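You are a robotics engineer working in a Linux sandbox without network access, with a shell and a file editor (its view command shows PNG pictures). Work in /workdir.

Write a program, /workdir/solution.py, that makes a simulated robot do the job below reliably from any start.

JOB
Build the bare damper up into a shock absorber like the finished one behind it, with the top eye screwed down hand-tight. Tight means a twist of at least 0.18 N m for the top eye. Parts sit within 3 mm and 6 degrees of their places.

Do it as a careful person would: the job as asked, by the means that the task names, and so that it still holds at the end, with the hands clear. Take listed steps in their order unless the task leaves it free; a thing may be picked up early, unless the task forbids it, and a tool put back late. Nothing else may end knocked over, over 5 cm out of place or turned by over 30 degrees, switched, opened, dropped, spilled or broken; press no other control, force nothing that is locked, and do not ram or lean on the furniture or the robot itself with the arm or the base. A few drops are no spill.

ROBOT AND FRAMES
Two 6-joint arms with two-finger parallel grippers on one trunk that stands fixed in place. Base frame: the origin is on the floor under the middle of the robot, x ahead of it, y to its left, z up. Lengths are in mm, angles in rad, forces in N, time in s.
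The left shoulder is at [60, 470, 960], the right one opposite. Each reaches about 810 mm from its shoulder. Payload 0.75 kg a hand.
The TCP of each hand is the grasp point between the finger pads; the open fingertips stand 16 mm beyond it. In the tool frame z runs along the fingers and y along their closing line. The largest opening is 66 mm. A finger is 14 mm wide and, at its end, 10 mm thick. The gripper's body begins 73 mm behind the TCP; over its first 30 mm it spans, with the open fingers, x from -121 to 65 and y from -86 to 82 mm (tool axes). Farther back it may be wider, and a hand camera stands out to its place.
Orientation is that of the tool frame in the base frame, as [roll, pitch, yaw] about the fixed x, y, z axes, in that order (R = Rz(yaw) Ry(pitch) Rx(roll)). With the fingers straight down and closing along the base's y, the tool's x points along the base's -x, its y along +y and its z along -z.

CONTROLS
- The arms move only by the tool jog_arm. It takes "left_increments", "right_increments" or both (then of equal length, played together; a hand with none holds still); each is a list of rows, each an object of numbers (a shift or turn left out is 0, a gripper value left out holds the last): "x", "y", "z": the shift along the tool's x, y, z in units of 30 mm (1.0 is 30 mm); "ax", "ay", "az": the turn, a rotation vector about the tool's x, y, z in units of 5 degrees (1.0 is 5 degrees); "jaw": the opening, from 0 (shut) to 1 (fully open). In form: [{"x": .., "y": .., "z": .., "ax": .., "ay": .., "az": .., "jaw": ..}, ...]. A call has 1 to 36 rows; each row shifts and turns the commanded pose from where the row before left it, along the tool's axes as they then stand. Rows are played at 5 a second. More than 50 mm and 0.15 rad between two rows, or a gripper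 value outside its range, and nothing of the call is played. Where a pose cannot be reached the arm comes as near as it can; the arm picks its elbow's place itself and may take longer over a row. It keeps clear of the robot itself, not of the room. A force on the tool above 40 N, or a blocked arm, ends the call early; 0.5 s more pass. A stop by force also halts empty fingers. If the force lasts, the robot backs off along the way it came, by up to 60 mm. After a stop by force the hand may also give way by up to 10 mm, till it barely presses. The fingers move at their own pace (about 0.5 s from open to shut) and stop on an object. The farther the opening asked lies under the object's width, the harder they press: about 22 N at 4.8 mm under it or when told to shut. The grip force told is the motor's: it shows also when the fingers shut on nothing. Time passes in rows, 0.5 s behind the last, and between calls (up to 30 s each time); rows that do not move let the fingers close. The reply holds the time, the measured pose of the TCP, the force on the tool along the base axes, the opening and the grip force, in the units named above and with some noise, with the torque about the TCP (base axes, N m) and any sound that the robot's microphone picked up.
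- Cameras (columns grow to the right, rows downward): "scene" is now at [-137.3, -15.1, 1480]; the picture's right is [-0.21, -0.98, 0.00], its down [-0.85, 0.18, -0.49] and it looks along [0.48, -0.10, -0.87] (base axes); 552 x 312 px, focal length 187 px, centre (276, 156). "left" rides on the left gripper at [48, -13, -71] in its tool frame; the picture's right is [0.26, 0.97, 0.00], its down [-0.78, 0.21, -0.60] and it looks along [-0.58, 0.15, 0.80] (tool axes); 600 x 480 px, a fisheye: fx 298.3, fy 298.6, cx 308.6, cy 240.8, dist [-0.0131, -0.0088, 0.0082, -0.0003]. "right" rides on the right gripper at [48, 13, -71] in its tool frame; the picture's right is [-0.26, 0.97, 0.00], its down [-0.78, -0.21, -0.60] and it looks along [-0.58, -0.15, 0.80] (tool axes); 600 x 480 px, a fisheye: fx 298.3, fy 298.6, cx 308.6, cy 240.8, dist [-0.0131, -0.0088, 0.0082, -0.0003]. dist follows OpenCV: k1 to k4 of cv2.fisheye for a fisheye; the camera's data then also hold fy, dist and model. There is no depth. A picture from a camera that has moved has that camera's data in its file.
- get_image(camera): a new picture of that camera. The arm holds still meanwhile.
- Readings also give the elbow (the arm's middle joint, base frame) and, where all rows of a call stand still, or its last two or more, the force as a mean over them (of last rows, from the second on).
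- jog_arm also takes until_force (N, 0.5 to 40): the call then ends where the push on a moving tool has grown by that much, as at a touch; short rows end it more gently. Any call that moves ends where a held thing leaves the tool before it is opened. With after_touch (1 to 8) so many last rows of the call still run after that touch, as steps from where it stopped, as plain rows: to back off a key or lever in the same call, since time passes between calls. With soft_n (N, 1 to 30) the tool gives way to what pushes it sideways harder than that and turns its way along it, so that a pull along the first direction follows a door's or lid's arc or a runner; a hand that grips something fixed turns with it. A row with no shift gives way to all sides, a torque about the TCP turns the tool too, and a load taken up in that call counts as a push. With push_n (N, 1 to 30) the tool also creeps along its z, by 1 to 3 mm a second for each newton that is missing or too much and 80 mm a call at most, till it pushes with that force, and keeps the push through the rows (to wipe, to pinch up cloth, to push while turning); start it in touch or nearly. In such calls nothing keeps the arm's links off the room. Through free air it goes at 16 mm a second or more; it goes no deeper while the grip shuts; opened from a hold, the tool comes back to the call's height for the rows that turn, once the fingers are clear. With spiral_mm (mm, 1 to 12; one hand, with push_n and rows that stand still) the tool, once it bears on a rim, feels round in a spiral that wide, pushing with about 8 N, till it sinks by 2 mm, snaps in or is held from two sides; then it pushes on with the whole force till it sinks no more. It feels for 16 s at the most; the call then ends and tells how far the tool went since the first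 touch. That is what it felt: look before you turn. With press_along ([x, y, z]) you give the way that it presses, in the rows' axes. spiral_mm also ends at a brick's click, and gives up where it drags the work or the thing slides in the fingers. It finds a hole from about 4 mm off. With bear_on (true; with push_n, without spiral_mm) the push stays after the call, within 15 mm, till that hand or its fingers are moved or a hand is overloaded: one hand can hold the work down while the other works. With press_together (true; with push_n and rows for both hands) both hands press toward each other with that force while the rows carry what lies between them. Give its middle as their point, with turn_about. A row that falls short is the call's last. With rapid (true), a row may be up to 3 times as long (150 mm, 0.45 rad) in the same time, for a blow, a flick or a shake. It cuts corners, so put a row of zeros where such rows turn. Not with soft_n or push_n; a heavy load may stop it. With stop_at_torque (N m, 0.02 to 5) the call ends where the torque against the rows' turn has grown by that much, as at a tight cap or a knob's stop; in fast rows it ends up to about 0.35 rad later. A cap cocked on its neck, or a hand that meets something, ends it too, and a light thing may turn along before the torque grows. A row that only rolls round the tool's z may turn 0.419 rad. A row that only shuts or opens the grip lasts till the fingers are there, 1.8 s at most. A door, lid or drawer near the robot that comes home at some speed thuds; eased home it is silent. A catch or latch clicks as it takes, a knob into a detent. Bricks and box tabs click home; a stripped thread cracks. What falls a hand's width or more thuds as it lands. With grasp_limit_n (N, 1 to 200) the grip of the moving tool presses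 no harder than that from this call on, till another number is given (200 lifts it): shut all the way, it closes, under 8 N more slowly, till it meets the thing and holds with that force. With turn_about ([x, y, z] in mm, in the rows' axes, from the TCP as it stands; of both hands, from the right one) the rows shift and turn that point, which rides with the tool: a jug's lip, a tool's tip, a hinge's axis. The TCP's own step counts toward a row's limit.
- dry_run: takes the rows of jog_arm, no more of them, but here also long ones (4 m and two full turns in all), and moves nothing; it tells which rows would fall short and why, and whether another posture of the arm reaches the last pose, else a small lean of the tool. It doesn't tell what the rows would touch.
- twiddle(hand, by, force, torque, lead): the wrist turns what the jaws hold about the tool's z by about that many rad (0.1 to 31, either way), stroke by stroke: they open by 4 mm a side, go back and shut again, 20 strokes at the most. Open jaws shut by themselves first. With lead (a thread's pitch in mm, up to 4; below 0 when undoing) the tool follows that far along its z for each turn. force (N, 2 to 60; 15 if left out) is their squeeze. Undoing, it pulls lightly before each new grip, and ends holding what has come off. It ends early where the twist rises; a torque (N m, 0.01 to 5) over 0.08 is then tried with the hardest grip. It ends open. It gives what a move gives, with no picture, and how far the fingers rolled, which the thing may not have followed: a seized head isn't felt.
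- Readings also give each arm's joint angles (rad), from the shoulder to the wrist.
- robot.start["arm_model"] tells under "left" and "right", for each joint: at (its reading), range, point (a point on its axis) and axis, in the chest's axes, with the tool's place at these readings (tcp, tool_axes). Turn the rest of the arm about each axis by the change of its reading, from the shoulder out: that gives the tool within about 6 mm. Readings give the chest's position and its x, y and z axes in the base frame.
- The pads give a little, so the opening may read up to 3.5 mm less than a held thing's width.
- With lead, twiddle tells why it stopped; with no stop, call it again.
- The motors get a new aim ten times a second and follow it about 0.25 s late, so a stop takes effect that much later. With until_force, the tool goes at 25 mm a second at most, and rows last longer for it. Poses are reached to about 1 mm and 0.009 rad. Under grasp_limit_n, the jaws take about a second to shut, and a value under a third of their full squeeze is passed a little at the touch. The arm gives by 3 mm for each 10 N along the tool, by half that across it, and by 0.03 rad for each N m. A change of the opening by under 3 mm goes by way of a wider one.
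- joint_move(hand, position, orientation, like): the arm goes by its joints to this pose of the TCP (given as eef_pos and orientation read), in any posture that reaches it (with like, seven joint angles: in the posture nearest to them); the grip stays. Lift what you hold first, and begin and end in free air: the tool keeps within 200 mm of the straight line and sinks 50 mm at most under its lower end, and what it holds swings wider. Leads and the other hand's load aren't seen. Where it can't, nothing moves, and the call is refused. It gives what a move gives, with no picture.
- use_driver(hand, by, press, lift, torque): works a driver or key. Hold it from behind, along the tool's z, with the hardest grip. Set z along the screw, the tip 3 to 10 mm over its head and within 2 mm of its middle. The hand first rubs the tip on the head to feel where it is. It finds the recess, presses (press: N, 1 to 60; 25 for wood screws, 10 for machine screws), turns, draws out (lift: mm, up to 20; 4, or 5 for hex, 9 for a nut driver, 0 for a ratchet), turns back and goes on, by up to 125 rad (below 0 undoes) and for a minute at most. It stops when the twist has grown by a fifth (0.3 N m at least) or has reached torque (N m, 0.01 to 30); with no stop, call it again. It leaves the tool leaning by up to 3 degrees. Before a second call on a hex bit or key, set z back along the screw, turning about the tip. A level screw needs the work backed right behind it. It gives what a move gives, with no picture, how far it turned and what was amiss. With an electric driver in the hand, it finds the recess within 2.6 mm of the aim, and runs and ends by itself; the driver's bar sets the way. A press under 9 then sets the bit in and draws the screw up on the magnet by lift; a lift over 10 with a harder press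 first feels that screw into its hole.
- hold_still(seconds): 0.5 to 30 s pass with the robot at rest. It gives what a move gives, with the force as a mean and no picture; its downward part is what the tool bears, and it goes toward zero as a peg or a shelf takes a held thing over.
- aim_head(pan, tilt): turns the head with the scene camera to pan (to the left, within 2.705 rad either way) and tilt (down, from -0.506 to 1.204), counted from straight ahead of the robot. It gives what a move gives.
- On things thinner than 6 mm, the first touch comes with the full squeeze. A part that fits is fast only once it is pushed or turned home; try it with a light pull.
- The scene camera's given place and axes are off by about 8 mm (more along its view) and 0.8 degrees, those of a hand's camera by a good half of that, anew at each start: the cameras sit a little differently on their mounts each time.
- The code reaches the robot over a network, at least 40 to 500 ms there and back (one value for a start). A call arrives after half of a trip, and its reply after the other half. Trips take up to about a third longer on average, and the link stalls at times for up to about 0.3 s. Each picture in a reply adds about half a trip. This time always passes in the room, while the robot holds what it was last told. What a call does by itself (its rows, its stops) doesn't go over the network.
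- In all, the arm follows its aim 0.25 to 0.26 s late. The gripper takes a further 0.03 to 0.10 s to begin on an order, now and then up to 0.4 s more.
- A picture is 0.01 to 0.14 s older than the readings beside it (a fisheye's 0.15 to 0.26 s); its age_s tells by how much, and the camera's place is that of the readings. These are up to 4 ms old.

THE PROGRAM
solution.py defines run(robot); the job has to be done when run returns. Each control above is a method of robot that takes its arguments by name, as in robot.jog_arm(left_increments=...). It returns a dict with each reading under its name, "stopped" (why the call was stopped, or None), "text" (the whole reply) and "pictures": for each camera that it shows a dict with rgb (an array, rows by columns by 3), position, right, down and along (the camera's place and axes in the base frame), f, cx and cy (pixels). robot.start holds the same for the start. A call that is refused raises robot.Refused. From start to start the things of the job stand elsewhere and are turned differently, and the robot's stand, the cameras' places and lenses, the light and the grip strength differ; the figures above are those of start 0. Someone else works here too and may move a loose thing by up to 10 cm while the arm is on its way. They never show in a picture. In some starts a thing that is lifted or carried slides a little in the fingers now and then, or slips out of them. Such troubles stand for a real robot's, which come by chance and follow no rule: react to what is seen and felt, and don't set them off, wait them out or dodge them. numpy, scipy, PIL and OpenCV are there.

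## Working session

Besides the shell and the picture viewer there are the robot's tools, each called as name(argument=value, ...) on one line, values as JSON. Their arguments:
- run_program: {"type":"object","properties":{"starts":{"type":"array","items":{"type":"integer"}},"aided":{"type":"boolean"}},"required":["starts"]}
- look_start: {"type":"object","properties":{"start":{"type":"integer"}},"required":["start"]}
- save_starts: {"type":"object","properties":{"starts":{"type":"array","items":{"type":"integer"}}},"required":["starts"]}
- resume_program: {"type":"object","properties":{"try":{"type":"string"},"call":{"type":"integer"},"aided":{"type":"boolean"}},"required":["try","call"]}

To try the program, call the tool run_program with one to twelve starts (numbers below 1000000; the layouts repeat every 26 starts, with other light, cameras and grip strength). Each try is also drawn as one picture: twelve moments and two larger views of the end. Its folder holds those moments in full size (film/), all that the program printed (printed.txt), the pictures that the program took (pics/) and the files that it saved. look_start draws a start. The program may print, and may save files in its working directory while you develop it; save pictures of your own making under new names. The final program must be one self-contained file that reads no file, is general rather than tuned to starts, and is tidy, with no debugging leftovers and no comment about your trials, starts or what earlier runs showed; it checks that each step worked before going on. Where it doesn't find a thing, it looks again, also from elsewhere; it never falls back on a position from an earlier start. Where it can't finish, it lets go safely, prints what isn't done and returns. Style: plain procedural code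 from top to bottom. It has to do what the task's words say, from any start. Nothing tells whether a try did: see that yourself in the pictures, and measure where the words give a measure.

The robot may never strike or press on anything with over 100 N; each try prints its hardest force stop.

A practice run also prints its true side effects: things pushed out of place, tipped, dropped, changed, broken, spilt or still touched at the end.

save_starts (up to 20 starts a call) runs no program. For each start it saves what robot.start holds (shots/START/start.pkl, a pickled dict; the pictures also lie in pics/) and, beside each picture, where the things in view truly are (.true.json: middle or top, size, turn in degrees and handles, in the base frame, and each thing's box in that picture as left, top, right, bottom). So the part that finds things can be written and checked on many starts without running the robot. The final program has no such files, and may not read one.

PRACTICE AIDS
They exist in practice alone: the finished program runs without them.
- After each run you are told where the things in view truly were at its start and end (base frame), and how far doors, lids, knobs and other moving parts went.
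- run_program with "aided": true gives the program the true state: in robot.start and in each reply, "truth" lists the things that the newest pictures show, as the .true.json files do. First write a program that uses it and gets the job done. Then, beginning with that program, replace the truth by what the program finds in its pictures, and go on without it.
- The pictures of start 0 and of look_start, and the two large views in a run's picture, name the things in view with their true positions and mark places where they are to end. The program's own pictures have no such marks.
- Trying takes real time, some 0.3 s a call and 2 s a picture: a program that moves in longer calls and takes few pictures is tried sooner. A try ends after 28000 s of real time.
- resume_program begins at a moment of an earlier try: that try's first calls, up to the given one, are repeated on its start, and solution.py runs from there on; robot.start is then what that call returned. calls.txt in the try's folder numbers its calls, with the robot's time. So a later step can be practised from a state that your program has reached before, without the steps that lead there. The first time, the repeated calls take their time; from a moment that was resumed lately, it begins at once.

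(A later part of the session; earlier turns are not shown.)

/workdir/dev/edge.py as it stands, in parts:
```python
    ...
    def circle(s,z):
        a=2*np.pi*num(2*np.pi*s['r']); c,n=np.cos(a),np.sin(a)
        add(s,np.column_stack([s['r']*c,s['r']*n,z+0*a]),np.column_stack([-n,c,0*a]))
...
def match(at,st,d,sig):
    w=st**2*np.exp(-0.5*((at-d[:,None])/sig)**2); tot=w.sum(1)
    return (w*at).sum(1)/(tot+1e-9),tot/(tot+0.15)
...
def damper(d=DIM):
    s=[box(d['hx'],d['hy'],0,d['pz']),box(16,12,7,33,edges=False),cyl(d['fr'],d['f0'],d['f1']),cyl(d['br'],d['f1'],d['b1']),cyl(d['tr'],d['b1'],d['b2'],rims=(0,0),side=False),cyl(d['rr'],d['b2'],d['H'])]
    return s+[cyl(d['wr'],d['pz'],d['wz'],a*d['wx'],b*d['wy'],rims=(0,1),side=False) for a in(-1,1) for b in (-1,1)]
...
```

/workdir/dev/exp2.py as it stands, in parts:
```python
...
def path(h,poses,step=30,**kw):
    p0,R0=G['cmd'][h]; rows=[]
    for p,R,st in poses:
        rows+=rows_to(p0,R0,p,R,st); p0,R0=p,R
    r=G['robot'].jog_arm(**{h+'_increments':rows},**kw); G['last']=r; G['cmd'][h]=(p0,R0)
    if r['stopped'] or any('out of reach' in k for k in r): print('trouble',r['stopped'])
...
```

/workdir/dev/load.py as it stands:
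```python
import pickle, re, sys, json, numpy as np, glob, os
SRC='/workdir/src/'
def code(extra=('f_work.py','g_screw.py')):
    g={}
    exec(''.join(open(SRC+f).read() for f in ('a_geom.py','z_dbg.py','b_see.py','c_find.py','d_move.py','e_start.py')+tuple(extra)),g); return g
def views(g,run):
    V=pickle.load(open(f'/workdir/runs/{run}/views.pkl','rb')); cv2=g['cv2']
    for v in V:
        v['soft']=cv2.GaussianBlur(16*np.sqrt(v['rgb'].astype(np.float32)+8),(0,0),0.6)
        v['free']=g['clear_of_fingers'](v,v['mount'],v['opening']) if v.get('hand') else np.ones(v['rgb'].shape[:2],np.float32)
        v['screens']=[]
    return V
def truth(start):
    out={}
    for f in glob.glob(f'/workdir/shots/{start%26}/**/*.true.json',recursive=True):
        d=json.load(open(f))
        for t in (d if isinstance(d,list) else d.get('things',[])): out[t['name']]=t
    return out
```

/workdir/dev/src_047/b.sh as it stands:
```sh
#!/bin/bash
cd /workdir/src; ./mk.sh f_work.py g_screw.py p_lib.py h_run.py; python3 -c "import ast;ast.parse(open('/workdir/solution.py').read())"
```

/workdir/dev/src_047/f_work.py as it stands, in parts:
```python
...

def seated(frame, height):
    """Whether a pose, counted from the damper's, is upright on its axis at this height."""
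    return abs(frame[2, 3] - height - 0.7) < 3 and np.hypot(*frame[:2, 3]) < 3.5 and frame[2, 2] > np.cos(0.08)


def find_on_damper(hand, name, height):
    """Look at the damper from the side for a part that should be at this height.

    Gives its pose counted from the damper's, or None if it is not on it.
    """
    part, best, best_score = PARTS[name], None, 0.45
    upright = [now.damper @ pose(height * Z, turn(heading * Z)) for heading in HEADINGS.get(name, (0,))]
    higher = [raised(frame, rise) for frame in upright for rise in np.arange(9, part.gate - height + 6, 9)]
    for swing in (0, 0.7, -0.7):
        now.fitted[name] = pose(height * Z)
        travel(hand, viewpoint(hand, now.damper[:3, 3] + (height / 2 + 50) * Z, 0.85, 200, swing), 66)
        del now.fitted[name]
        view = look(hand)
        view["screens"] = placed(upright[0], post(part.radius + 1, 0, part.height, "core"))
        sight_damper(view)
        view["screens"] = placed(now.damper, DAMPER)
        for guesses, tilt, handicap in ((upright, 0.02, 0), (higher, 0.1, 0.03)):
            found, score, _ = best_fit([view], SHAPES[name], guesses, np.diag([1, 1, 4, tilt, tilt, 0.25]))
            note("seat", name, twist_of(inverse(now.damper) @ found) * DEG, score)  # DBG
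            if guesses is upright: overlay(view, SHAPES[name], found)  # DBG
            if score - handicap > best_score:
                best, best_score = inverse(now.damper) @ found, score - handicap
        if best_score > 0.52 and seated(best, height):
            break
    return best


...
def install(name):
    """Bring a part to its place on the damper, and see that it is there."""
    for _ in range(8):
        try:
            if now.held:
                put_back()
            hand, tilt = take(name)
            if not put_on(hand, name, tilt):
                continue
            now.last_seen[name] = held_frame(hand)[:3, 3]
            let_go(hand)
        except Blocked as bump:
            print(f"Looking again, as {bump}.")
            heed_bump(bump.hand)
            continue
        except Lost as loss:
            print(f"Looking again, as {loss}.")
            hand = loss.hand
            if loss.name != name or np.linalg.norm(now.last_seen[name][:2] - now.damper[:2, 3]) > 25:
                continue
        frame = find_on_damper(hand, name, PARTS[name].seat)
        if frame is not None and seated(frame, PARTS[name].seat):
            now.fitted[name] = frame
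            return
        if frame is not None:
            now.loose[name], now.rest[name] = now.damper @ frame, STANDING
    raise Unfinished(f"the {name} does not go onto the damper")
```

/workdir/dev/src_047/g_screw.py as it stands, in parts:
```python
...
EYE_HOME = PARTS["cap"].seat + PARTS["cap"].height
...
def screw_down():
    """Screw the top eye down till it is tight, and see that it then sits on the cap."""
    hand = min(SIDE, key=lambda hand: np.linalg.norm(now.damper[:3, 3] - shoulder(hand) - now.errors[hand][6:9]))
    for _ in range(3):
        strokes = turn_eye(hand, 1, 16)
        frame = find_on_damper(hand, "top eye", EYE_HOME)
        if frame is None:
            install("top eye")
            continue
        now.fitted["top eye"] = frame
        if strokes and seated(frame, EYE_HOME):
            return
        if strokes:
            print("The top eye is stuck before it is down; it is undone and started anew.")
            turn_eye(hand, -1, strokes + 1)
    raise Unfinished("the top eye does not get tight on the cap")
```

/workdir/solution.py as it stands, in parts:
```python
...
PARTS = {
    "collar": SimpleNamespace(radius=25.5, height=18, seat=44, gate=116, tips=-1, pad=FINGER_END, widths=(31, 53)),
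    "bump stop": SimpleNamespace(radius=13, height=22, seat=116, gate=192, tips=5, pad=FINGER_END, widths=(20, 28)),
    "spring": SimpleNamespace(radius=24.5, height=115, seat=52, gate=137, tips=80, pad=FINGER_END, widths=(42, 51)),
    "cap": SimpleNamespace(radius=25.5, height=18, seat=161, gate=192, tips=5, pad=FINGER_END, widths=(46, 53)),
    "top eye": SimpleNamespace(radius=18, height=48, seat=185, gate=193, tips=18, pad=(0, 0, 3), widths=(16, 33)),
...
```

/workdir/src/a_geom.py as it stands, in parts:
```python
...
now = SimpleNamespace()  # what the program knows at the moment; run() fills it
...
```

View /workdir/runs/048_start158/film.png

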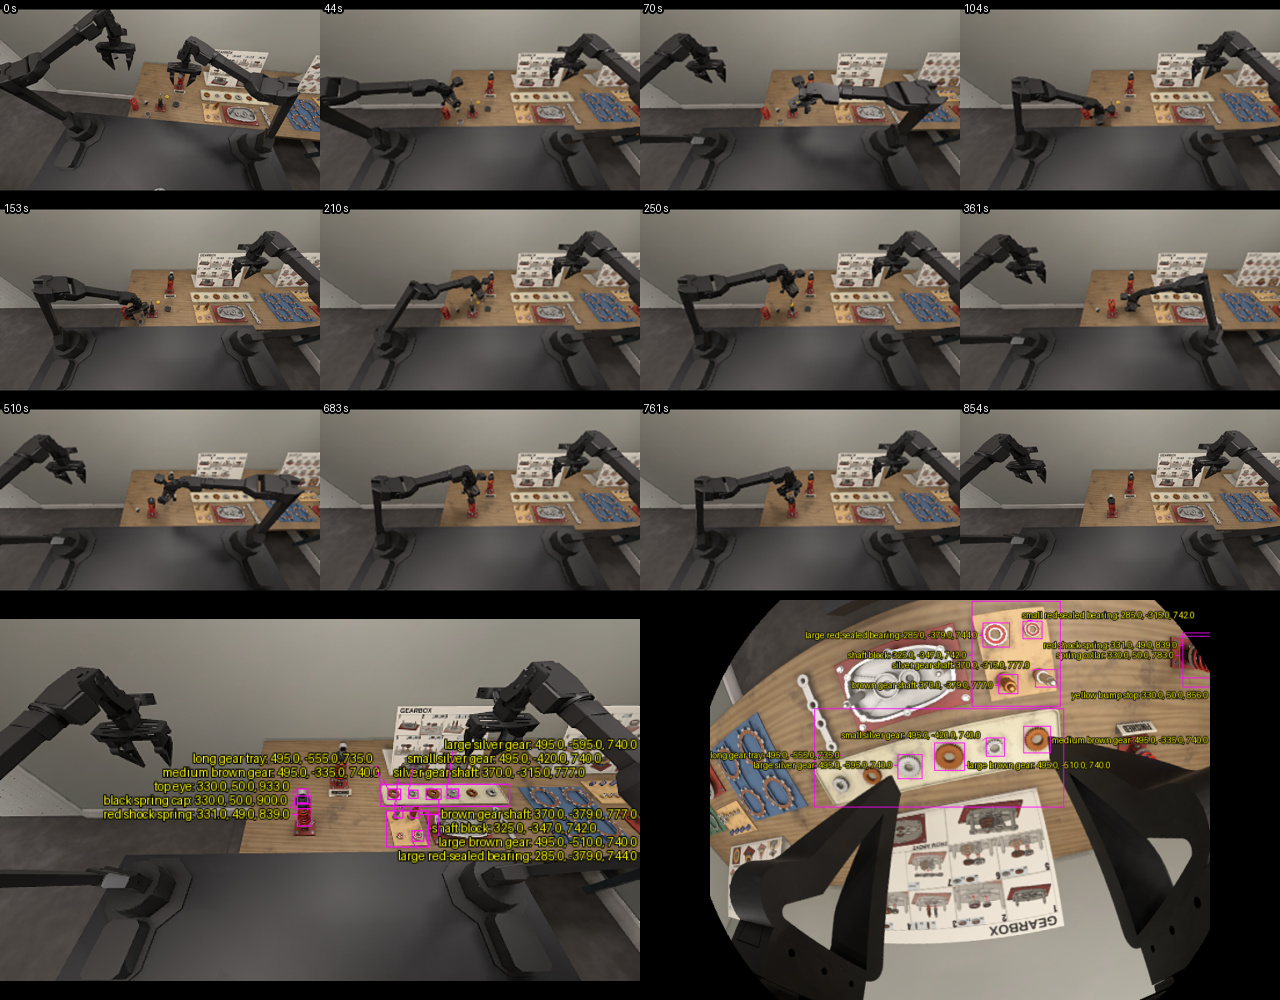

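```bash
cd /workdir; python3 - <<'E'
import glob,re,numpy as np
S={'collar':44,'bump stop':116,'spring':52,'cap':161,'top eye':185}
R={}
for f in sorted(glob.glob('runs/0[2-9]*/log.txt')):
    if int(f.split('/')[1][:3])<23: continue
    L=open(f).read().split('\n'); screw=False; k=0
    for i,l in enumerate(L):
        if 'checkpoint screw' in l: screw=True
        m=re.match(r'\s*[\d.]+ seat (.*?) \[(.*)\] ([\d.]+)',l)
        if m and ' seat ' not in L[i-1]:
            v=np.array(m[2].split(),float); h=179 if screw and m[1]=='top eye' else S[m[1]]
            R.setdefault(m[1]+(' screwed' if h==179 else ''),[]).append((v[2]-h,np.hypot(*v[:2]),np.hypot(*v[3:5]),float(m[3]),f.split('/')[1]))
for k,r in R.items():
    a=np.array([x[:4] for x in r]); print(k,len(a),'dz',np.percentile(a[:,0],[0,5,50,95,100]).round(1),'xy',np.percentile(a[:,1],[50,95,100]).round(1),'tilt',np.percentile(a[:,2],[50,95,100]).round(1),'score',np.percentile(a[:,3],[0,5,50]).round(2))
    print('    ',[(x[4],round(float(x[0]),1),round(float(x[1]),1),x[3]) for x in r if abs(x[0]-.7)>1.9 or x[1]>2.3][:14])
E
grep -E "damper left|mount" runs/054_start1092/log.txt | cut -c1-110 | head -24
```

```text
collar 71 dz [-1.6 -1.3 -0.2  0.4  0.7] xy [0.4 0.8 1. ] tilt [0.7 1.6 2.1] score [0.52 0.55 0.63]
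     [('025_start2', -1.3, 0.7, 0.68), ('028_start35', -1.4, 0.3, 0.67), ('032_start23', -1.4, 0.6, 0.65), ('032_start5', -1.3, 0.7, 0.71), ('045_start21', -1.6, 0.4, 0.59)]
bump stop 71 dz [0.2 0.3 0.8 1.5 2.7] xy [0.7 1.2 1.8] tilt [0.6 0.9 1.1] score [0.69 0.78 0.81]
     [('054_start1092', 2.7, 1.8, 0.79)]
spring 66 dz [-0.9 -0.6  0.6  2.1  2.9] xy [1.  1.8 2.1] tilt [0.2 0.5 0.6] score [0.52 0.55 0.67]
     [('025_start0', 2.7, 1.8, 0.6), ('054_start1092', 2.9, 0.8, 0.6)]
cap 55 dz [-0.9 -0.3  0.7  1.4  2.2] xy [0.6 1.4 1.8] tilt [0.6 0.9 1. ] score [0.66 0.76 0.8 ]
     []
top eye 53 dz [-4.7 -1.   0.5  1.6  2.8] xy [0.8 1.8 2.4] tilt [1.  1.6 2.1] score [0.61 0.62 0.69]
     [('025_start0', 2.0, 2.4, 0.69), ('028_start33', -4.7, 1.4, 0.61), ('054_start1092', 2.8, 2.4, 0.75)]
top eye screwed 42 dz [0.  0.6 1.4 2.7 3.7] xy [0.5 1.9 2.3] tilt [0.8 1.7 1.9] score [0.56 0.64 0.68]
     [('025_start0', 2.7, 1.5, 0.7), ('054_start1092', 3.7, 2.3, 0.68), ('054_start1092', 3.2, 2.0, 0.72)]
 22.4 mount left 0.84 [ 51.17  -9.38 -76.31]
 22.4 damper left 0.76 [  9.82   7.76 -11.34   3.31  -1.68  37.91]
 30.3 damper left 0.75 [11.67 -0.18  0.85  1.47 -0.96  0.89]
 38.1 damper left 0.77 [ 6.41  2.05  0.34 -0.65 -1.12  0.14]
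 43.9 damper left 0.71 [ 2.09 -1.22 -0.76  0.16 -0.32  0.25]
 56.8 mount right 0.85 [ 43.21   8.83 -66.44]
 95.8 damper left 0.74 [-1.48  1.65 -1.24  0.18  0.37  0.03]
273.3 damper left 0.75 [ 0.23  1.4  -0.32 -0.14  0.19 -0.08]
302.2 damper left 0.70 [ 0.15 -1.48 -0.82  0.17 -0.29  0.33]
324.6 damper left 0.78 [-0.12 -0.36 -0.07 -0.37  0.4   0.03]
353.9 damper left 0.78 [ 0.05  0.02  0.01  0.26 -0.15  0.17]
387.8 damper left 0.65 [-0.14 -0.14  0.96  0.18  0.17  0.16]
419.8 damper left 0.65 [ 0.55  1.25 -0.6   0.26 -0.21  0.29]
444.0 damper left 0.67 [-0.21 -0.1  -0.01 -0.13  0.04  0.02]
487.4 damper left 0.67 [ 0.17 -0.75 -0.14  0.11 -0.08  0.33]
641.8   jog left {'stop_at_torque': 0.22} stopped in row 14 (left hand): the torque grew by the amount asked; 
659.3 damper left 0.67 [ 0.28  0.26 -0.6   0.17 -0.2   0.28]
666.3 damper left 0.63 [-1.06  0.75 -1.07  0.15  0.04 -0.08]
```

```bash
cd /workdir; python3 - <<'E'
import glob,re,numpy as np
D=[]
for f in sorted(glob.glob('runs/0[2-9]*/log.txt')):
    if int(f.split('/')[1][:3])<23: continue
    L=open(f).read().split('\n'); screw=False; cap=None; eye=None
    for i,l in enumerate(L):
        if 'checkpoint screw' in l: screw=True
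        m=re.match(r'\s*[\d.]+ seat (.*?) \[(.*)\] ([\d.]+)',l)
        if m and ' seat ' not in L[i-1]:
            v=np.array(m[2].split(),float)
            if m[1]=='cap': cap=v[2]-161
            if m[1]=='top eye' and screw and cap is not None: D.append((v[2]-179,cap))
D=np.array(D); print(len(D))
for k in (0,.5,1): d=D[:,0]-k*D[:,1]; print(k,d.mean().round(2),d.std().round(2),d.min().round(1),d.max().round(1))
E
grep -n "picture" runs/054_start1092/log.txt | awk '$2==302.2||$2==659.3||$1~/302.2|659.3/' ; grep -E "^ *(302.2|659.3) picture" runs/054_start1092/log.txt; cat dev/ov.py 2>/dev/null | head -20; ls dev | tr '\n' ' '
```

```text
42
0 1.48 0.68 0.0 3.7
0.5 1.13 0.46 0.4 2.6
1 0.79 0.34 0.1 1.5
216:302.2 picture 29 left
358:659.3 picture 45 left
302.2 picture 29 left
659.3 picture 45 left
ba0.pkl ba0.py base.py cam.py coarse.py dims.py edge.py exp1.py exp2.py f_work_tiltslide.py fing.py fing2.py hand.py kin.py kin2.py kin3.py kin4.py last034.png lg.sh load.py m.png m126.png mk.sh mont.py mp.py poses.pkl seen.pkl solution_025.py solution_029.py solution_033.py solution_037.py solution_039.py solution_047.py src_025 src_028 src_029 src_033 src_037 src_039 src_047 sum.py t1.py t10.py t11.py t12.py t13.py t14.py t15.py t16.py t17.py t18.py t19.py t2.py t20.py t21.py t22.py t23.py t24.py t3.py t4.py t40.py t41.py t42.pkl t42.py t43.py t44.py t48.py t49.py t5.py t50.py t51.py t6.py t7.py t8.py t9.py tones.npy vw.py vz.py 
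```

```bash
cd /workdir; python3 - <<'E'
import pickle,numpy as np,cv2
V=pickle.load(open('runs/054_start1092/views.pkl','rb'))
ims=[]
for n in (29,45):
    v=V[n]; P=np.vstack(v['marks']); c=(P.min(0)+P.max(0))/2; x0,y0=int(max(c[0]-75,0)),int(max(c[1]-130,0)); k=4
    im=cv2.resize(v['rgb'][y0:y0+260,x0:x0+170],None,fx=k,fy=k,interpolation=cv2.INTER_CUBIC)
    for m,col in zip(v['marks'],((0,255,0),(0,255,255),(255,0,255))):
        for p in m: cv2.circle(im,(int((p[0]-x0+.5)*k),int((p[1]-y0+.5)*k)),1,col,-1)
    ims.append(im)
h=min(i.shape[0] for i in ims); cv2.imwrite('dev/m.png',np.hstack([i[:h] for i in ims])[...,::-1])
E
```

```text
(no output)
```

View /workdir/dev/m.png

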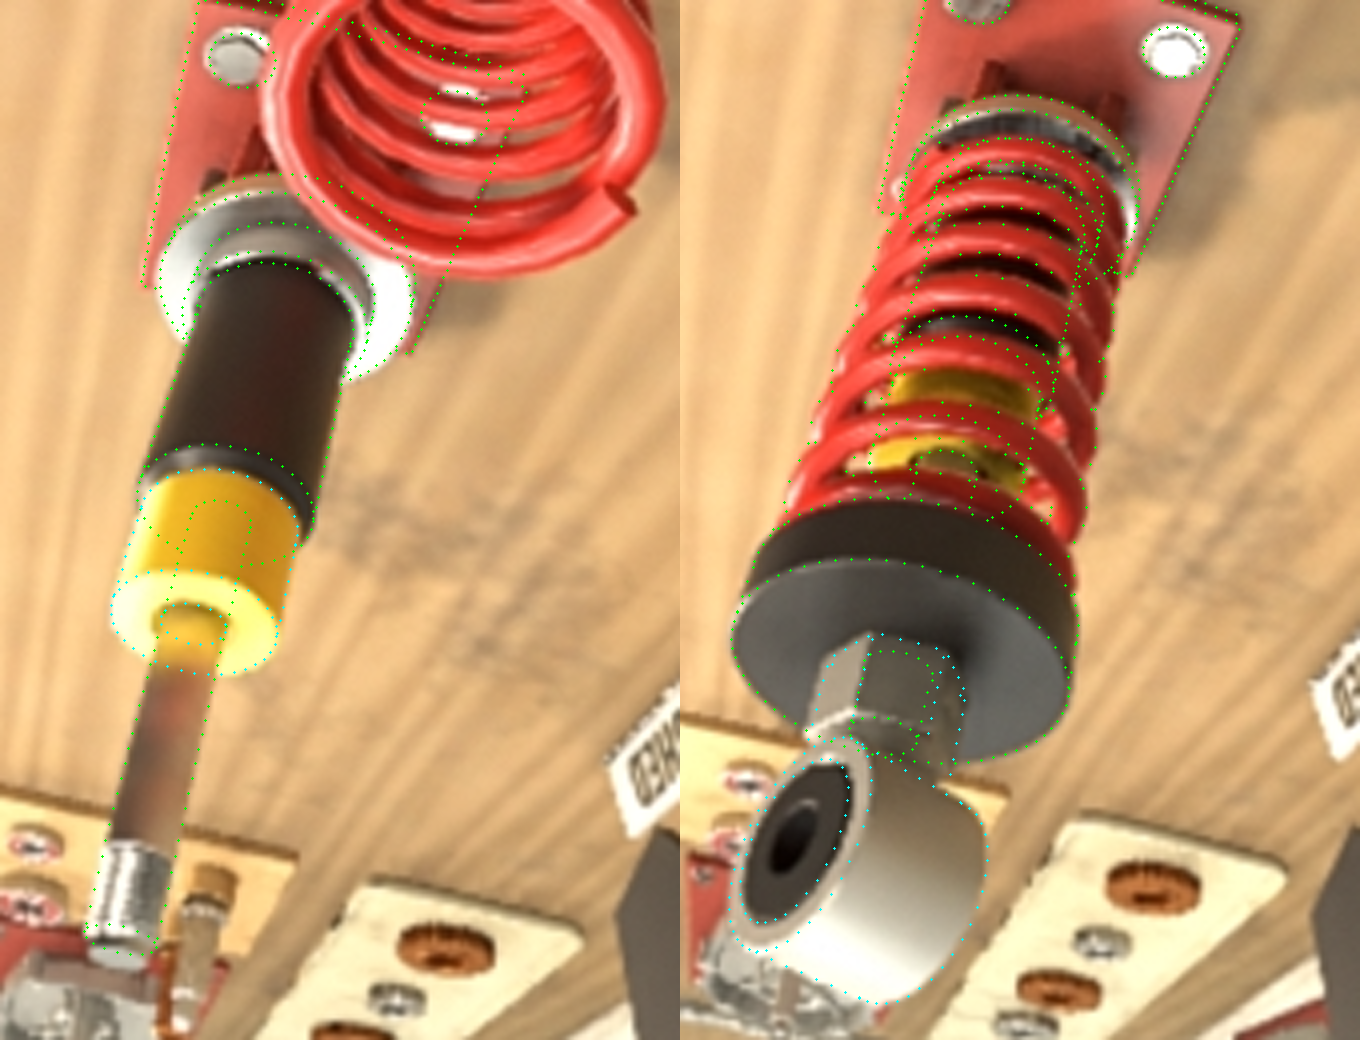

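```bash
cd /workdir; python3 - <<'E'
import glob,re,numpy as np
S={'collar':44,'bump stop':116,'spring':52,'cap':161,'top eye':185}
A=[]
for f in sorted(glob.glob('runs/0[2-9]*/log.txt')):
    if int(f.split('/')[1][:3])<23: continue
    L=open(f).read().split('\n'); screw=False; r={}
    for i,l in enumerate(L):
        if 'checkpoint screw' in l: screw=True
        m=re.match(r'\s*[\d.]+ seat (.*?) \[(.*)\] ([\d.]+)',l)
        if m and ' seat ' not in L[i-1]:
            v=np.array(m[2].split(),float)
            if screw and m[1]=='top eye': r['screwed']=v[2]-179
            else: r[m[1]]=v[2]-S[m[1]]
    A.append(r)
N=list(S)
for a,b in list(zip(N,N[1:]))+[('cap','screwed')]:
    D=np.array([(r[a],r[b]) for r in A if a in r and b in r and abs(r[b])<4])
    print(b,'after',a,len(D),[(k,(D[:,1]-k*D[:,0]).mean().round(2),(D[:,1]-k*D[:,0]).std().round(2),(D[:,1]-k*D[:,0]).min().round(1),(D[:,1]-k*D[:,0]).max().round(1)) for k in (0,.6,1)])
E
cat > dev/t52.py <<'E'
import sys; sys.path.insert(0,'/workdir/dev')
from load import *
g=code(); now=g['now']; g['note']=lambda *a:None
V=views(g,'054_start1092'); v=V[29]; st=v['state']; vars(now).update(st)
pl,post,P=g['placed'],g['post'],g['PARTS']
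shape=g['DAMPER']+[p for n,f in now.fitted.items() if n=='collar' for p in pl(f,g['SHAPES'][n])]
up=now.damper@g['pose']([0,0,116])
for scr in (0,1):
    v['screens']=pl(up,post(14,0,22,'core'))+(pl(now.loose['spring'],post(26,0,116,'core')) if scr else [])
    for dz in (0,2):
        f,s,_=g['fit']([v],shape,now.damper@g['pose']([0,dz*.6,dz]),np.diag([2,2,2,.01,.01,.01]),(4,2.5,1.5,1,.8))
        print(scr,dz,g['twist_of'](g['inverse'](now.damper)@f)*g['DEG'],round(s,2))
E
python3 dev/t52.py
```

```text
bump stop after collar 71 [(0, np.float64(0.86), np.float64(0.42), np.float64(0.2), np.float64(2.7)), (0.6, np.float64(1.06), np.float64(0.52), np.float64(0.3), np.float64(2.7)), (1, np.float64(1.19), np.float64(0.65), np.float64(0.1), np.float64(3.0))]
spring after bump stop 65 [(0, np.float64(0.62), np.float64(0.68), np.float64(-0.9), np.float64(2.9)), (0.6, np.float64(0.1), np.float64(0.71), np.float64(-1.7), np.float64(2.3)), (1, np.float64(-0.25), np.float64(0.78), np.float64(-2.2), np.float64(2.0))]
cap after spring 55 [(0, np.float64(0.69), np.float64(0.54), np.float64(-0.9), np.float64(2.2)), (0.6, np.float64(0.3), np.float64(0.33), np.float64(-0.6), np.float64(0.8)), (1, np.float64(0.04), np.float64(0.44), np.float64(-1.1), np.float64(0.9))]
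top eye after cap 52 [(0, np.float64(0.55), np.float64(0.71), np.float64(-1.1), np.float64(2.8)), (0.6, np.float64(0.16), np.float64(0.48), np.float64(-1.0), np.float64(1.5)), (1, np.float64(-0.1), np.float64(0.4), np.float64(-0.9), np.float64(0.7))]
screwed after cap 41 [(0, np.float64(1.42), np.float64(0.59), np.float64(0.0), np.float64(3.2)), (0.6, np.float64(1.03), np.float64(0.37), np.float64(0.4), np.float64(1.9)), (1, np.float64(0.77), np.float64(0.33), np.float64(0.1), np.float64(1.3))]
0 0 [ 0.03 -0.13 -0.41  0.23 -0.02  0.5 ] 0.71
0 2 [ 0.04  1.19  1.95  0.09 -0.01  0.49] 0.71
1 0 [ 0.21 -0.65 -0.35 -0.04 -0.08  0.22] 0.74
1 2 [ 0.18  1.21  2.14 -0.02 -0.08  0.29] 0.74
```

```bash
cd /workdir/src; python3 - <<'E'
p='f_work.py'; t=open(p).read()
old=t[t.index('def seated('):t.index('def find_on_damper')]
new='''def seated(name, frame, height):
    """Whether a part's pose, counted from the damper's, is upright on its axis at this height.

    A picture may show the whole stack a little high or low, so the height may also count from the part below.
    """
    below = [seen[2, 3] - PARTS[other].seat for other, seen in now.fitted.items() if other != name][-1:]
    miss = min(abs(frame[2, 3] - height - offset) for offset in [0.7] + below)
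    return miss < 3.3 and np.hypot(*frame[:2, 3]) < 3.5 and frame[2, 2] > np.cos(0.08)


'''
t=t.replace(old,new).replace('seated(best, height)','seated(name, best, height)').replace('seated(frame, PARTS[name].seat)','seated(name, frame, PARTS[name].seat)')
open(p,'w').write(t)
p='g_screw.py'; t=open(p).read()
t=t.replace('seated(frame, EYE_HOME)','seated("top eye", frame, EYE_HOME)'); open(p,'w').write(t)
E
grep -n "seated(" [a-h]_*.py; python3 fin.py; cp ../solution.py ../dev/solution_055.py; rm -rf ../dev/src_055; cp -r ../src ../dev/src_055; diff ../dev/solution_047.py ../solution.py | grep -c '^[<>]'
```

```text
f_work.py:384:def seated(name, frame, height):
f_work.py:416:        if best_score > 0.52 and seated(name, best, height):
f_work.py:450:        if frame is not None and seated(name, frame, PARTS[name].seat):
g_screw.py:110:        if strokes and seated("top eye", frame, EYE_HOME):
unused: []
long: [] lines 1681
60
```

run_program(starts=[163,164,165,166,167,168,169,170])

```text
start 163: the program ran to its end; ended at 522 s after 182 calls; force stops 0; side effects: none; picture: runs/055_start163/film.png
truly, at the start (base frame, mm): spring collar middle [415.0, -23.0, 739.0], turned -84.0 degrees; yellow bump stop middle [509.0, -17.0, 741.0], turned 31.0 degrees; red shock spring middle [331.0, -225.0, 787.0], turned -141.0 degrees; black spring cap middle [328.0, -334.0, 739.0], turned 22.0 degrees; top eye middle [414.0, 50.0, 754.0], turned -130.0 degrees; silver gear shaft middle [370.0, -465.0, 777.0], turned 90.0 degrees; small red-sealed bearing middle [285.0, -465.0, 742.0], turned 90.0 degrees; brown gear shaft middle [370.0, -529.0, 777.0], turned 90.0 degrees; shaft block middle [325.0, -497.0, 742.0], turned -90.0 degrees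; large red-sealed bearing middle [285.0, -529.0, 744.0], turned 90.0 degrees; medium brown gear middle [495.0, -485.0, 740.0], turned -120.0 degrees
truly, at the end (base frame, mm): spring collar middle [330.0, -100.0, 783.0], turned -114.0 degrees; yellow bump stop middle [330.0, -100.0, 856.0], turned 38.0 degrees; red shock spring middle [330.0, -99.0, 839.0], turned -128.0 degrees; black spring cap middle [330.0, -100.0, 900.0], turned 50.0 degrees; top eye middle [330.0, -100.0, 933.0], turned -159.0 degrees; silver gear shaft middle [370.0, -465.0, 777.0], turned 90.0 degrees; brown gear shaft middle [370.0, -529.0, 777.0], turned 90.0 degrees; small red-sealed bearing middle [285.0, -465.0, 742.0], turned 90.0 degrees; shaft block middle [325.0, -497.0, 742.0], turned -90.0 degrees; large red-sealed bearing middle [285.0, -529.0, 744.0], turned 90.0 degrees; medium brown gear middle [495.0, -485.0, 740.0], turned -120.0 degrees; small silver gear middle [495.0, -570.0, 740.0], turned 70.0 degrees
The top eye stands a twist of 0.42 N m.
The shock absorber is built and its top eye is tight.

start 164: the program ran to its end; ended at 557 s after 186 calls; force stops 0; side effects: none; picture: runs/055_start164/film.png
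truly, at the start (base frame, mm): spring collar middle [421.0, -83.0, 739.0], turned 145.0 degrees; yellow bump stop middle [360.0, 71.0, 741.0], turned 0.0 degrees; red shock spring middle [435.0, 95.0, 787.0], turned -55.0 degrees; black spring cap middle [287.0, -174.0, 739.0], turned -135.0 degrees; top eye middle [353.0, 135.0, 754.0], turned -24.0 degrees
truly, at the end (base frame, mm): spring collar middle [330.0, -50.0, 783.0], turned -124.0 degrees; yellow bump stop middle [330.0, -50.0, 856.0], turned 10.0 degrees; red shock spring middle [330.0, -51.0, 839.0], turned -78.0 degrees; black spring cap middle [330.0, -50.0, 900.0], turned -114.0 degrees; top eye middle [330.0, -50.0, 933.0], turned -108.0 degrees; silver gear shaft middle [370.0, -415.0, 777.0], turned 90.0 degrees; brown gear shaft middle [370.0, -479.0, 777.0], turned 90.0 degrees; small red-sealed bearing middle [285.0, -415.0, 742.0], turned 90.0 degrees; large red-sealed bearing middle [285.0, -479.0, 744.0], turned 90.0 degrees; shaft block middle [325.0, -447.0, 742.0], turned -90.0 degrees; medium brown gear middle [495.0, -435.0, 740.0], turned -120.0 degrees; small silver gear middle [495.0, -520.0, 740.0], turned 70.0 degrees; large brown gear middle [495.0, -610.0, 740.0], turned -52.0 degrees
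The top eye stands a twist of 0.44 N m.
The shock absorber is built and its top eye is tight.

start 165: the program ran to its end; ended at 503 s after 185 calls; force stops 0; side effects: none; picture: runs/055_start165/film.png
truly, at the start (base frame, mm): spring collar middle [379.0, -39.0, 739.0], turned 10.0 degrees; yellow bump stop middle [315.0, -272.0, 741.0], turned -69.0 degrees; red shock spring middle [462.0, -178.0, 787.0], turned 8.0 degrees; black spring cap middle [402.0, -275.0, 739.0], turned -138.0 degrees; top eye middle [573.0, -146.0, 754.0], turned -19.0 degrees; silver gear shaft middle [420.0, -515.0, 777.0], turned 90.0 degrees; brown gear shaft middle [420.0, -579.0, 777.0], turned 90.0 degrees; small red-sealed bearing middle [335.0, -515.0, 742.0], turned 90.0 degrees; shaft block middle [375.0, -547.0, 742.0], turned -90.0 degrees; large red-sealed bearing middle [335.0, -579.0, 744.0], turned 90.0 degrees; medium brown gear middle [545.0, -535.0, 740.0], turned -120.0 degrees; small silver gear middle [545.0, -620.0, 740.0], turned 70.0 degrees
truly, at the end (base frame, mm): spring collar middle [380.0, -150.0, 783.0], turned -18.0 degrees; yellow bump stop middle [380.0, -150.0, 856.0], turned -57.0 degrees; red shock spring middle [380.0, -149.0, 839.0], turned 31.0 degrees; black spring cap middle [380.0, -150.0, 900.0], turned -115.0 degrees; top eye middle [380.0, -150.0, 933.0], turned 13.0 degrees; silver gear shaft middle [420.0, -515.0, 777.0], turned 90.0 degrees; brown gear shaft middle [420.0, -579.0, 777.0], turned 90.0 degrees; small red-sealed bearing middle [335.0, -515.0, 742.0], turned 90.0 degrees; large red-sealed bearing middle [335.0, -579.0, 744.0], turned 90.0 degrees; shaft block middle [375.0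, -547.0, 742.0], turned -90.0 degrees; medium brown gear middle [545.0, -535.0, 740.0], turned -120.0 degrees
The top eye stands a twist of 0.49 N m.
The shock absorber is built and its top eye is tight.

start 166: the program ran to its end; ended at 574 s after 185 calls; force stops 0; side effects: none; picture: runs/055_start166/film.png
truly, at the start (base frame, mm): spring collar middle [596.0, 116.0, 739.0], turned 11.0 degrees; yellow bump stop middle [494.0, -172.0, 741.0], turned -109.0 degrees; red shock spring middle [472.0, 72.0, 787.0], turned -57.0 degrees; black spring cap middle [316.0, 64.0, 739.0], turned -138.0 degrees; top eye middle [332.0, -72.0, 754.0], turned -108.0 degrees; silver gear shaft middle [420.0, -365.0, 777.0], turned 90.0 degrees; small red-sealed bearing middle [335.0, -365.0, 742.0], turned 90.0 degrees; shaft block middle [375.0, -397.0, 742.0], turned -90.0 degrees
truly, at the end (base frame, mm): spring collar middle [380.0, 0.0, 783.0], turned -31.0 degrees; yellow bump stop middle [380.0, 0.0, 856.0], turned -66.0 degrees; red shock spring middle [380.0, -1.0, 839.0], turned -76.0 degrees; black spring cap middle [380.0, 0.0, 900.0], turned 178.0 degrees; top eye middle [380.0, 0.0, 933.0], turned 160.0 degrees; brown gear shaft middle [420.0, -429.0, 777.0], turned 90.0 degrees; silver gear shaft middle [420.0, -365.0, 777.0], turned 90.0 degrees; large red-sealed bearing middle [335.0, -429.0, 744.0], turned 90.0 degrees; small red-sealed bearing middle [335.0, -365.0, 742.0], turned 90.0 degrees; shaft block middle [375.0, -397.0, 742.0], turned -90.0 degrees; small silver gear middle [545.0, -470.0, 740.0], turned 70.0 degrees; medium brown gear middle [545.0, -385.0, 740.0], turned -120.0 degrees
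The top eye stands a twist of 0.46 N m.
The shock absorber is built and its top eye is tight.

start 167: the program ran to its end; ended at 535 s after 193 calls; force stops 0; side effects: none; picture: runs/055_start167/film.png
truly, at the start (base frame, mm): spring collar middle [553.0, 200.0, 739.0], turned -33.0 degrees; yellow bump stop middle [468.0, 138.0, 741.0], turned -141.0 degrees; red shock spring middle [388.0, -92.0, 787.0], turned -132.0 degrees; black spring cap middle [469.0, 13.0, 739.0], turned -10.0 degrees; top eye middle [335.0, -4.0, 754.0], turned 178.0 degrees; silver gear shaft middle [420.0, -265.0, 777.0], turned 90.0 degrees; small red-sealed bearing middle [335.0, -265.0, 742.0], turned 90.0 degrees; brown gear shaft middle [420.0, -329.0, 777.0], turned 90.0 degrees; shaft block middle [375.0, -297.0, 742.0], turned -90.0 degrees; large red-sealed bearing middle [335.0, -329.0, 744.0], turned 90.0 degrees
truly, at the end (base frame, mm): spring collar middle [380.0, 100.0, 783.0], turned -65.0 degrees; yellow bump stop middle [380.0, 100.0, 856.0], turned -166.0 degrees; red shock spring middle [381.0, 100.0, 839.0], turned -143.0 degrees; black spring cap middle [380.0, 100.0, 900.0], turned -9.0 degrees; top eye middle [380.0, 100.0, 933.0], turned -168.0 degrees; brown gear shaft middle [420.0, -329.0, 777.0], turned 90.0 degrees; silver gear shaft middle [420.0, -265.0, 777.0], turned 90.0 degrees; large red-sealed bearing middle [335.0, -329.0, 744.0], turned 90.0 degrees; shaft block middle [375.0, -297.0, 742.0], turned -90.0 degrees; large brown gear middle [545.0, -460.0, 740.0], turned -52.0 degrees; small red-sealed bearing middle [335.0, -265.0, 742.0], turned 90.0 degrees; small silver gear middle [545.0, -370.0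, 740.0], turned 70.0 degrees; long gear tray middle [545.0, -505.0, 735.0], turned -90.0 degrees; large silver gear middle [545.0, -545.0, 740.0], turned -137.0 degrees; medium brown gear middle [545.0, -285.0, 740.0], turned -120.0 degrees; small brown gear middle [545.0, -633.0, 740.0], turned 155.0 degrees
The top eye stands a twist of 0.46 N m.
The shock absorber is built and its top eye is tight.

start 168: the program ran to its end; ended at 546 s after 192 calls; force stops 0; side effects: none; picture: runs/055_start168/film.png
truly, at the start (base frame, mm): spring collar middle [558.0, -139.0, 739.0], turned 63.0 degrees; yellow bump stop middle [431.0, -298.0, 741.0], turned 6.0 degrees; red shock spring middle [560.0, 40.0, 787.0], turned -116.0 degrees; black spring cap middle [355.0, -379.0, 739.0], turned -55.0 degrees; top eye middle [341.0, -166.0, 754.0], turned 6.0 degrees
truly, at the end (base frame, mm): spring collar middle [431.0, -150.0, 783.0], turned 62.0 degrees; yellow bump stop middle [430.0, -150.0, 856.0], turned 33.0 degrees; red shock spring middle [431.0, -149.0, 839.0], turned 156.0 degrees; black spring cap middle [430.0, -149.0, 900.0], turned -47.0 degrees; top eye middle [430.0, -150.0, 933.0], turned 7.0 degrees; silver gear shaft middle [470.0, -515.0, 777.0], turned 90.0 degrees; small red-sealed bearing middle [385.0, -515.0, 742.0], turned 90.0 degrees; brown gear shaft middle [470.0, -579.0, 777.0], turned 90.0 degrees; large red-sealed bearing middle [385.0, -579.0, 744.0], turned 90.0 degrees; shaft block middle [425.0, -547.0, 742.0], turned -90.0 degrees
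Looking again, as the cap has left the fingers.
The top eye stands a twist of 0.48 N m.
The shock absorber is built and its top eye is tight.

start 169: the program ran to its end; ended at 572 s after 183 calls; force stops 0; side effects: none; picture: runs/055_start169/film.png
truly, at the start (base frame, mm): spring collar middle [303.0, 128.0, 739.0], turned 25.0 degrees; yellow bump stop middle [246.0, 62.0, 741.0], turned -54.0 degrees; red shock spring middle [478.0, 170.0, 787.0], turned 155.0 degrees; black spring cap middle [349.0, 203.0, 739.0], turned -97.0 degrees; top eye middle [455.0, -71.0, 754.0], turned 56.0 degrees
truly, at the end (base frame, mm): spring collar middle [411.0, 56.0, 783.0], turned 69.0 degrees; yellow bump stop middle [410.0, 56.0, 856.0], turned 65.0 degrees; red shock spring middle [411.0, 56.0, 839.0], turned 139.0 degrees; black spring cap middle [411.0, 56.0, 900.0], turned -113.0 degrees; top eye middle [410.0, 57.0, 933.0], turned 10.0 degrees
The top eye stands a twist of 0.46 N m.
The shock absorber is built and its top eye is tight.

start 170: the program ran to its end; ended at 893 s after 294 calls; force stops 0; side effects: none; picture: runs/055_start170/film.png
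truly, at the start (base frame, mm): spring collar middle [493.0, -60.0, 739.0], turned -154.0 degrees; yellow bump stop middle [556.0, 10.0, 741.0], turned 42.0 degrees; red shock spring middle [476.0, 44.0, 787.0], turned -171.0 degrees; black spring cap middle [322.0, 72.0, 739.0], turned -45.0 degrees; top eye middle [283.0, -175.0, 754.0], turned 168.0 degrees
truly, at the end (base frame, mm): spring collar middle [330.0, -50.0, 783.0], turned -157.0 degrees; yellow bump stop middle [330.0, -50.0, 856.0], turned -48.0 degrees; red shock spring middle [330.0, -49.0, 839.0], turned 169.0 degrees; black spring cap middle [330.0, -50.0, 900.0], turned -69.0 degrees; top eye middle [330.0, -50.0, 933.0], turned 95.0 degrees; silver gear shaft middle [370.0, -415.0, 777.0], turned 90.0 degrees; brown gear shaft middle [370.0, -479.0, 777.0], turned 90.0 degrees; small red-sealed bearing middle [285.0, -415.0, 742.0], turned 90.0 degrees; large red-sealed bearing middle [285.0, -479.0, 744.0], turned 90.0 degrees; shaft block middle [325.0, -447.0, 742.0], turned -90.0 degrees; medium brown gear middle [495.0, -435.0, 740.0], turned -120.0 degrees; small silver gear middle [495.0, -520.0, 740.0], turned 70.0 degrees
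Looking again, as the collar has left the fingers.
Looking again, as the top eye has left the fingers.
Looking again, as the right hand is held up on its way.
The top eye stands a twist of 0.47 N m.
The shock absorber is built and its top eye is tight.
```

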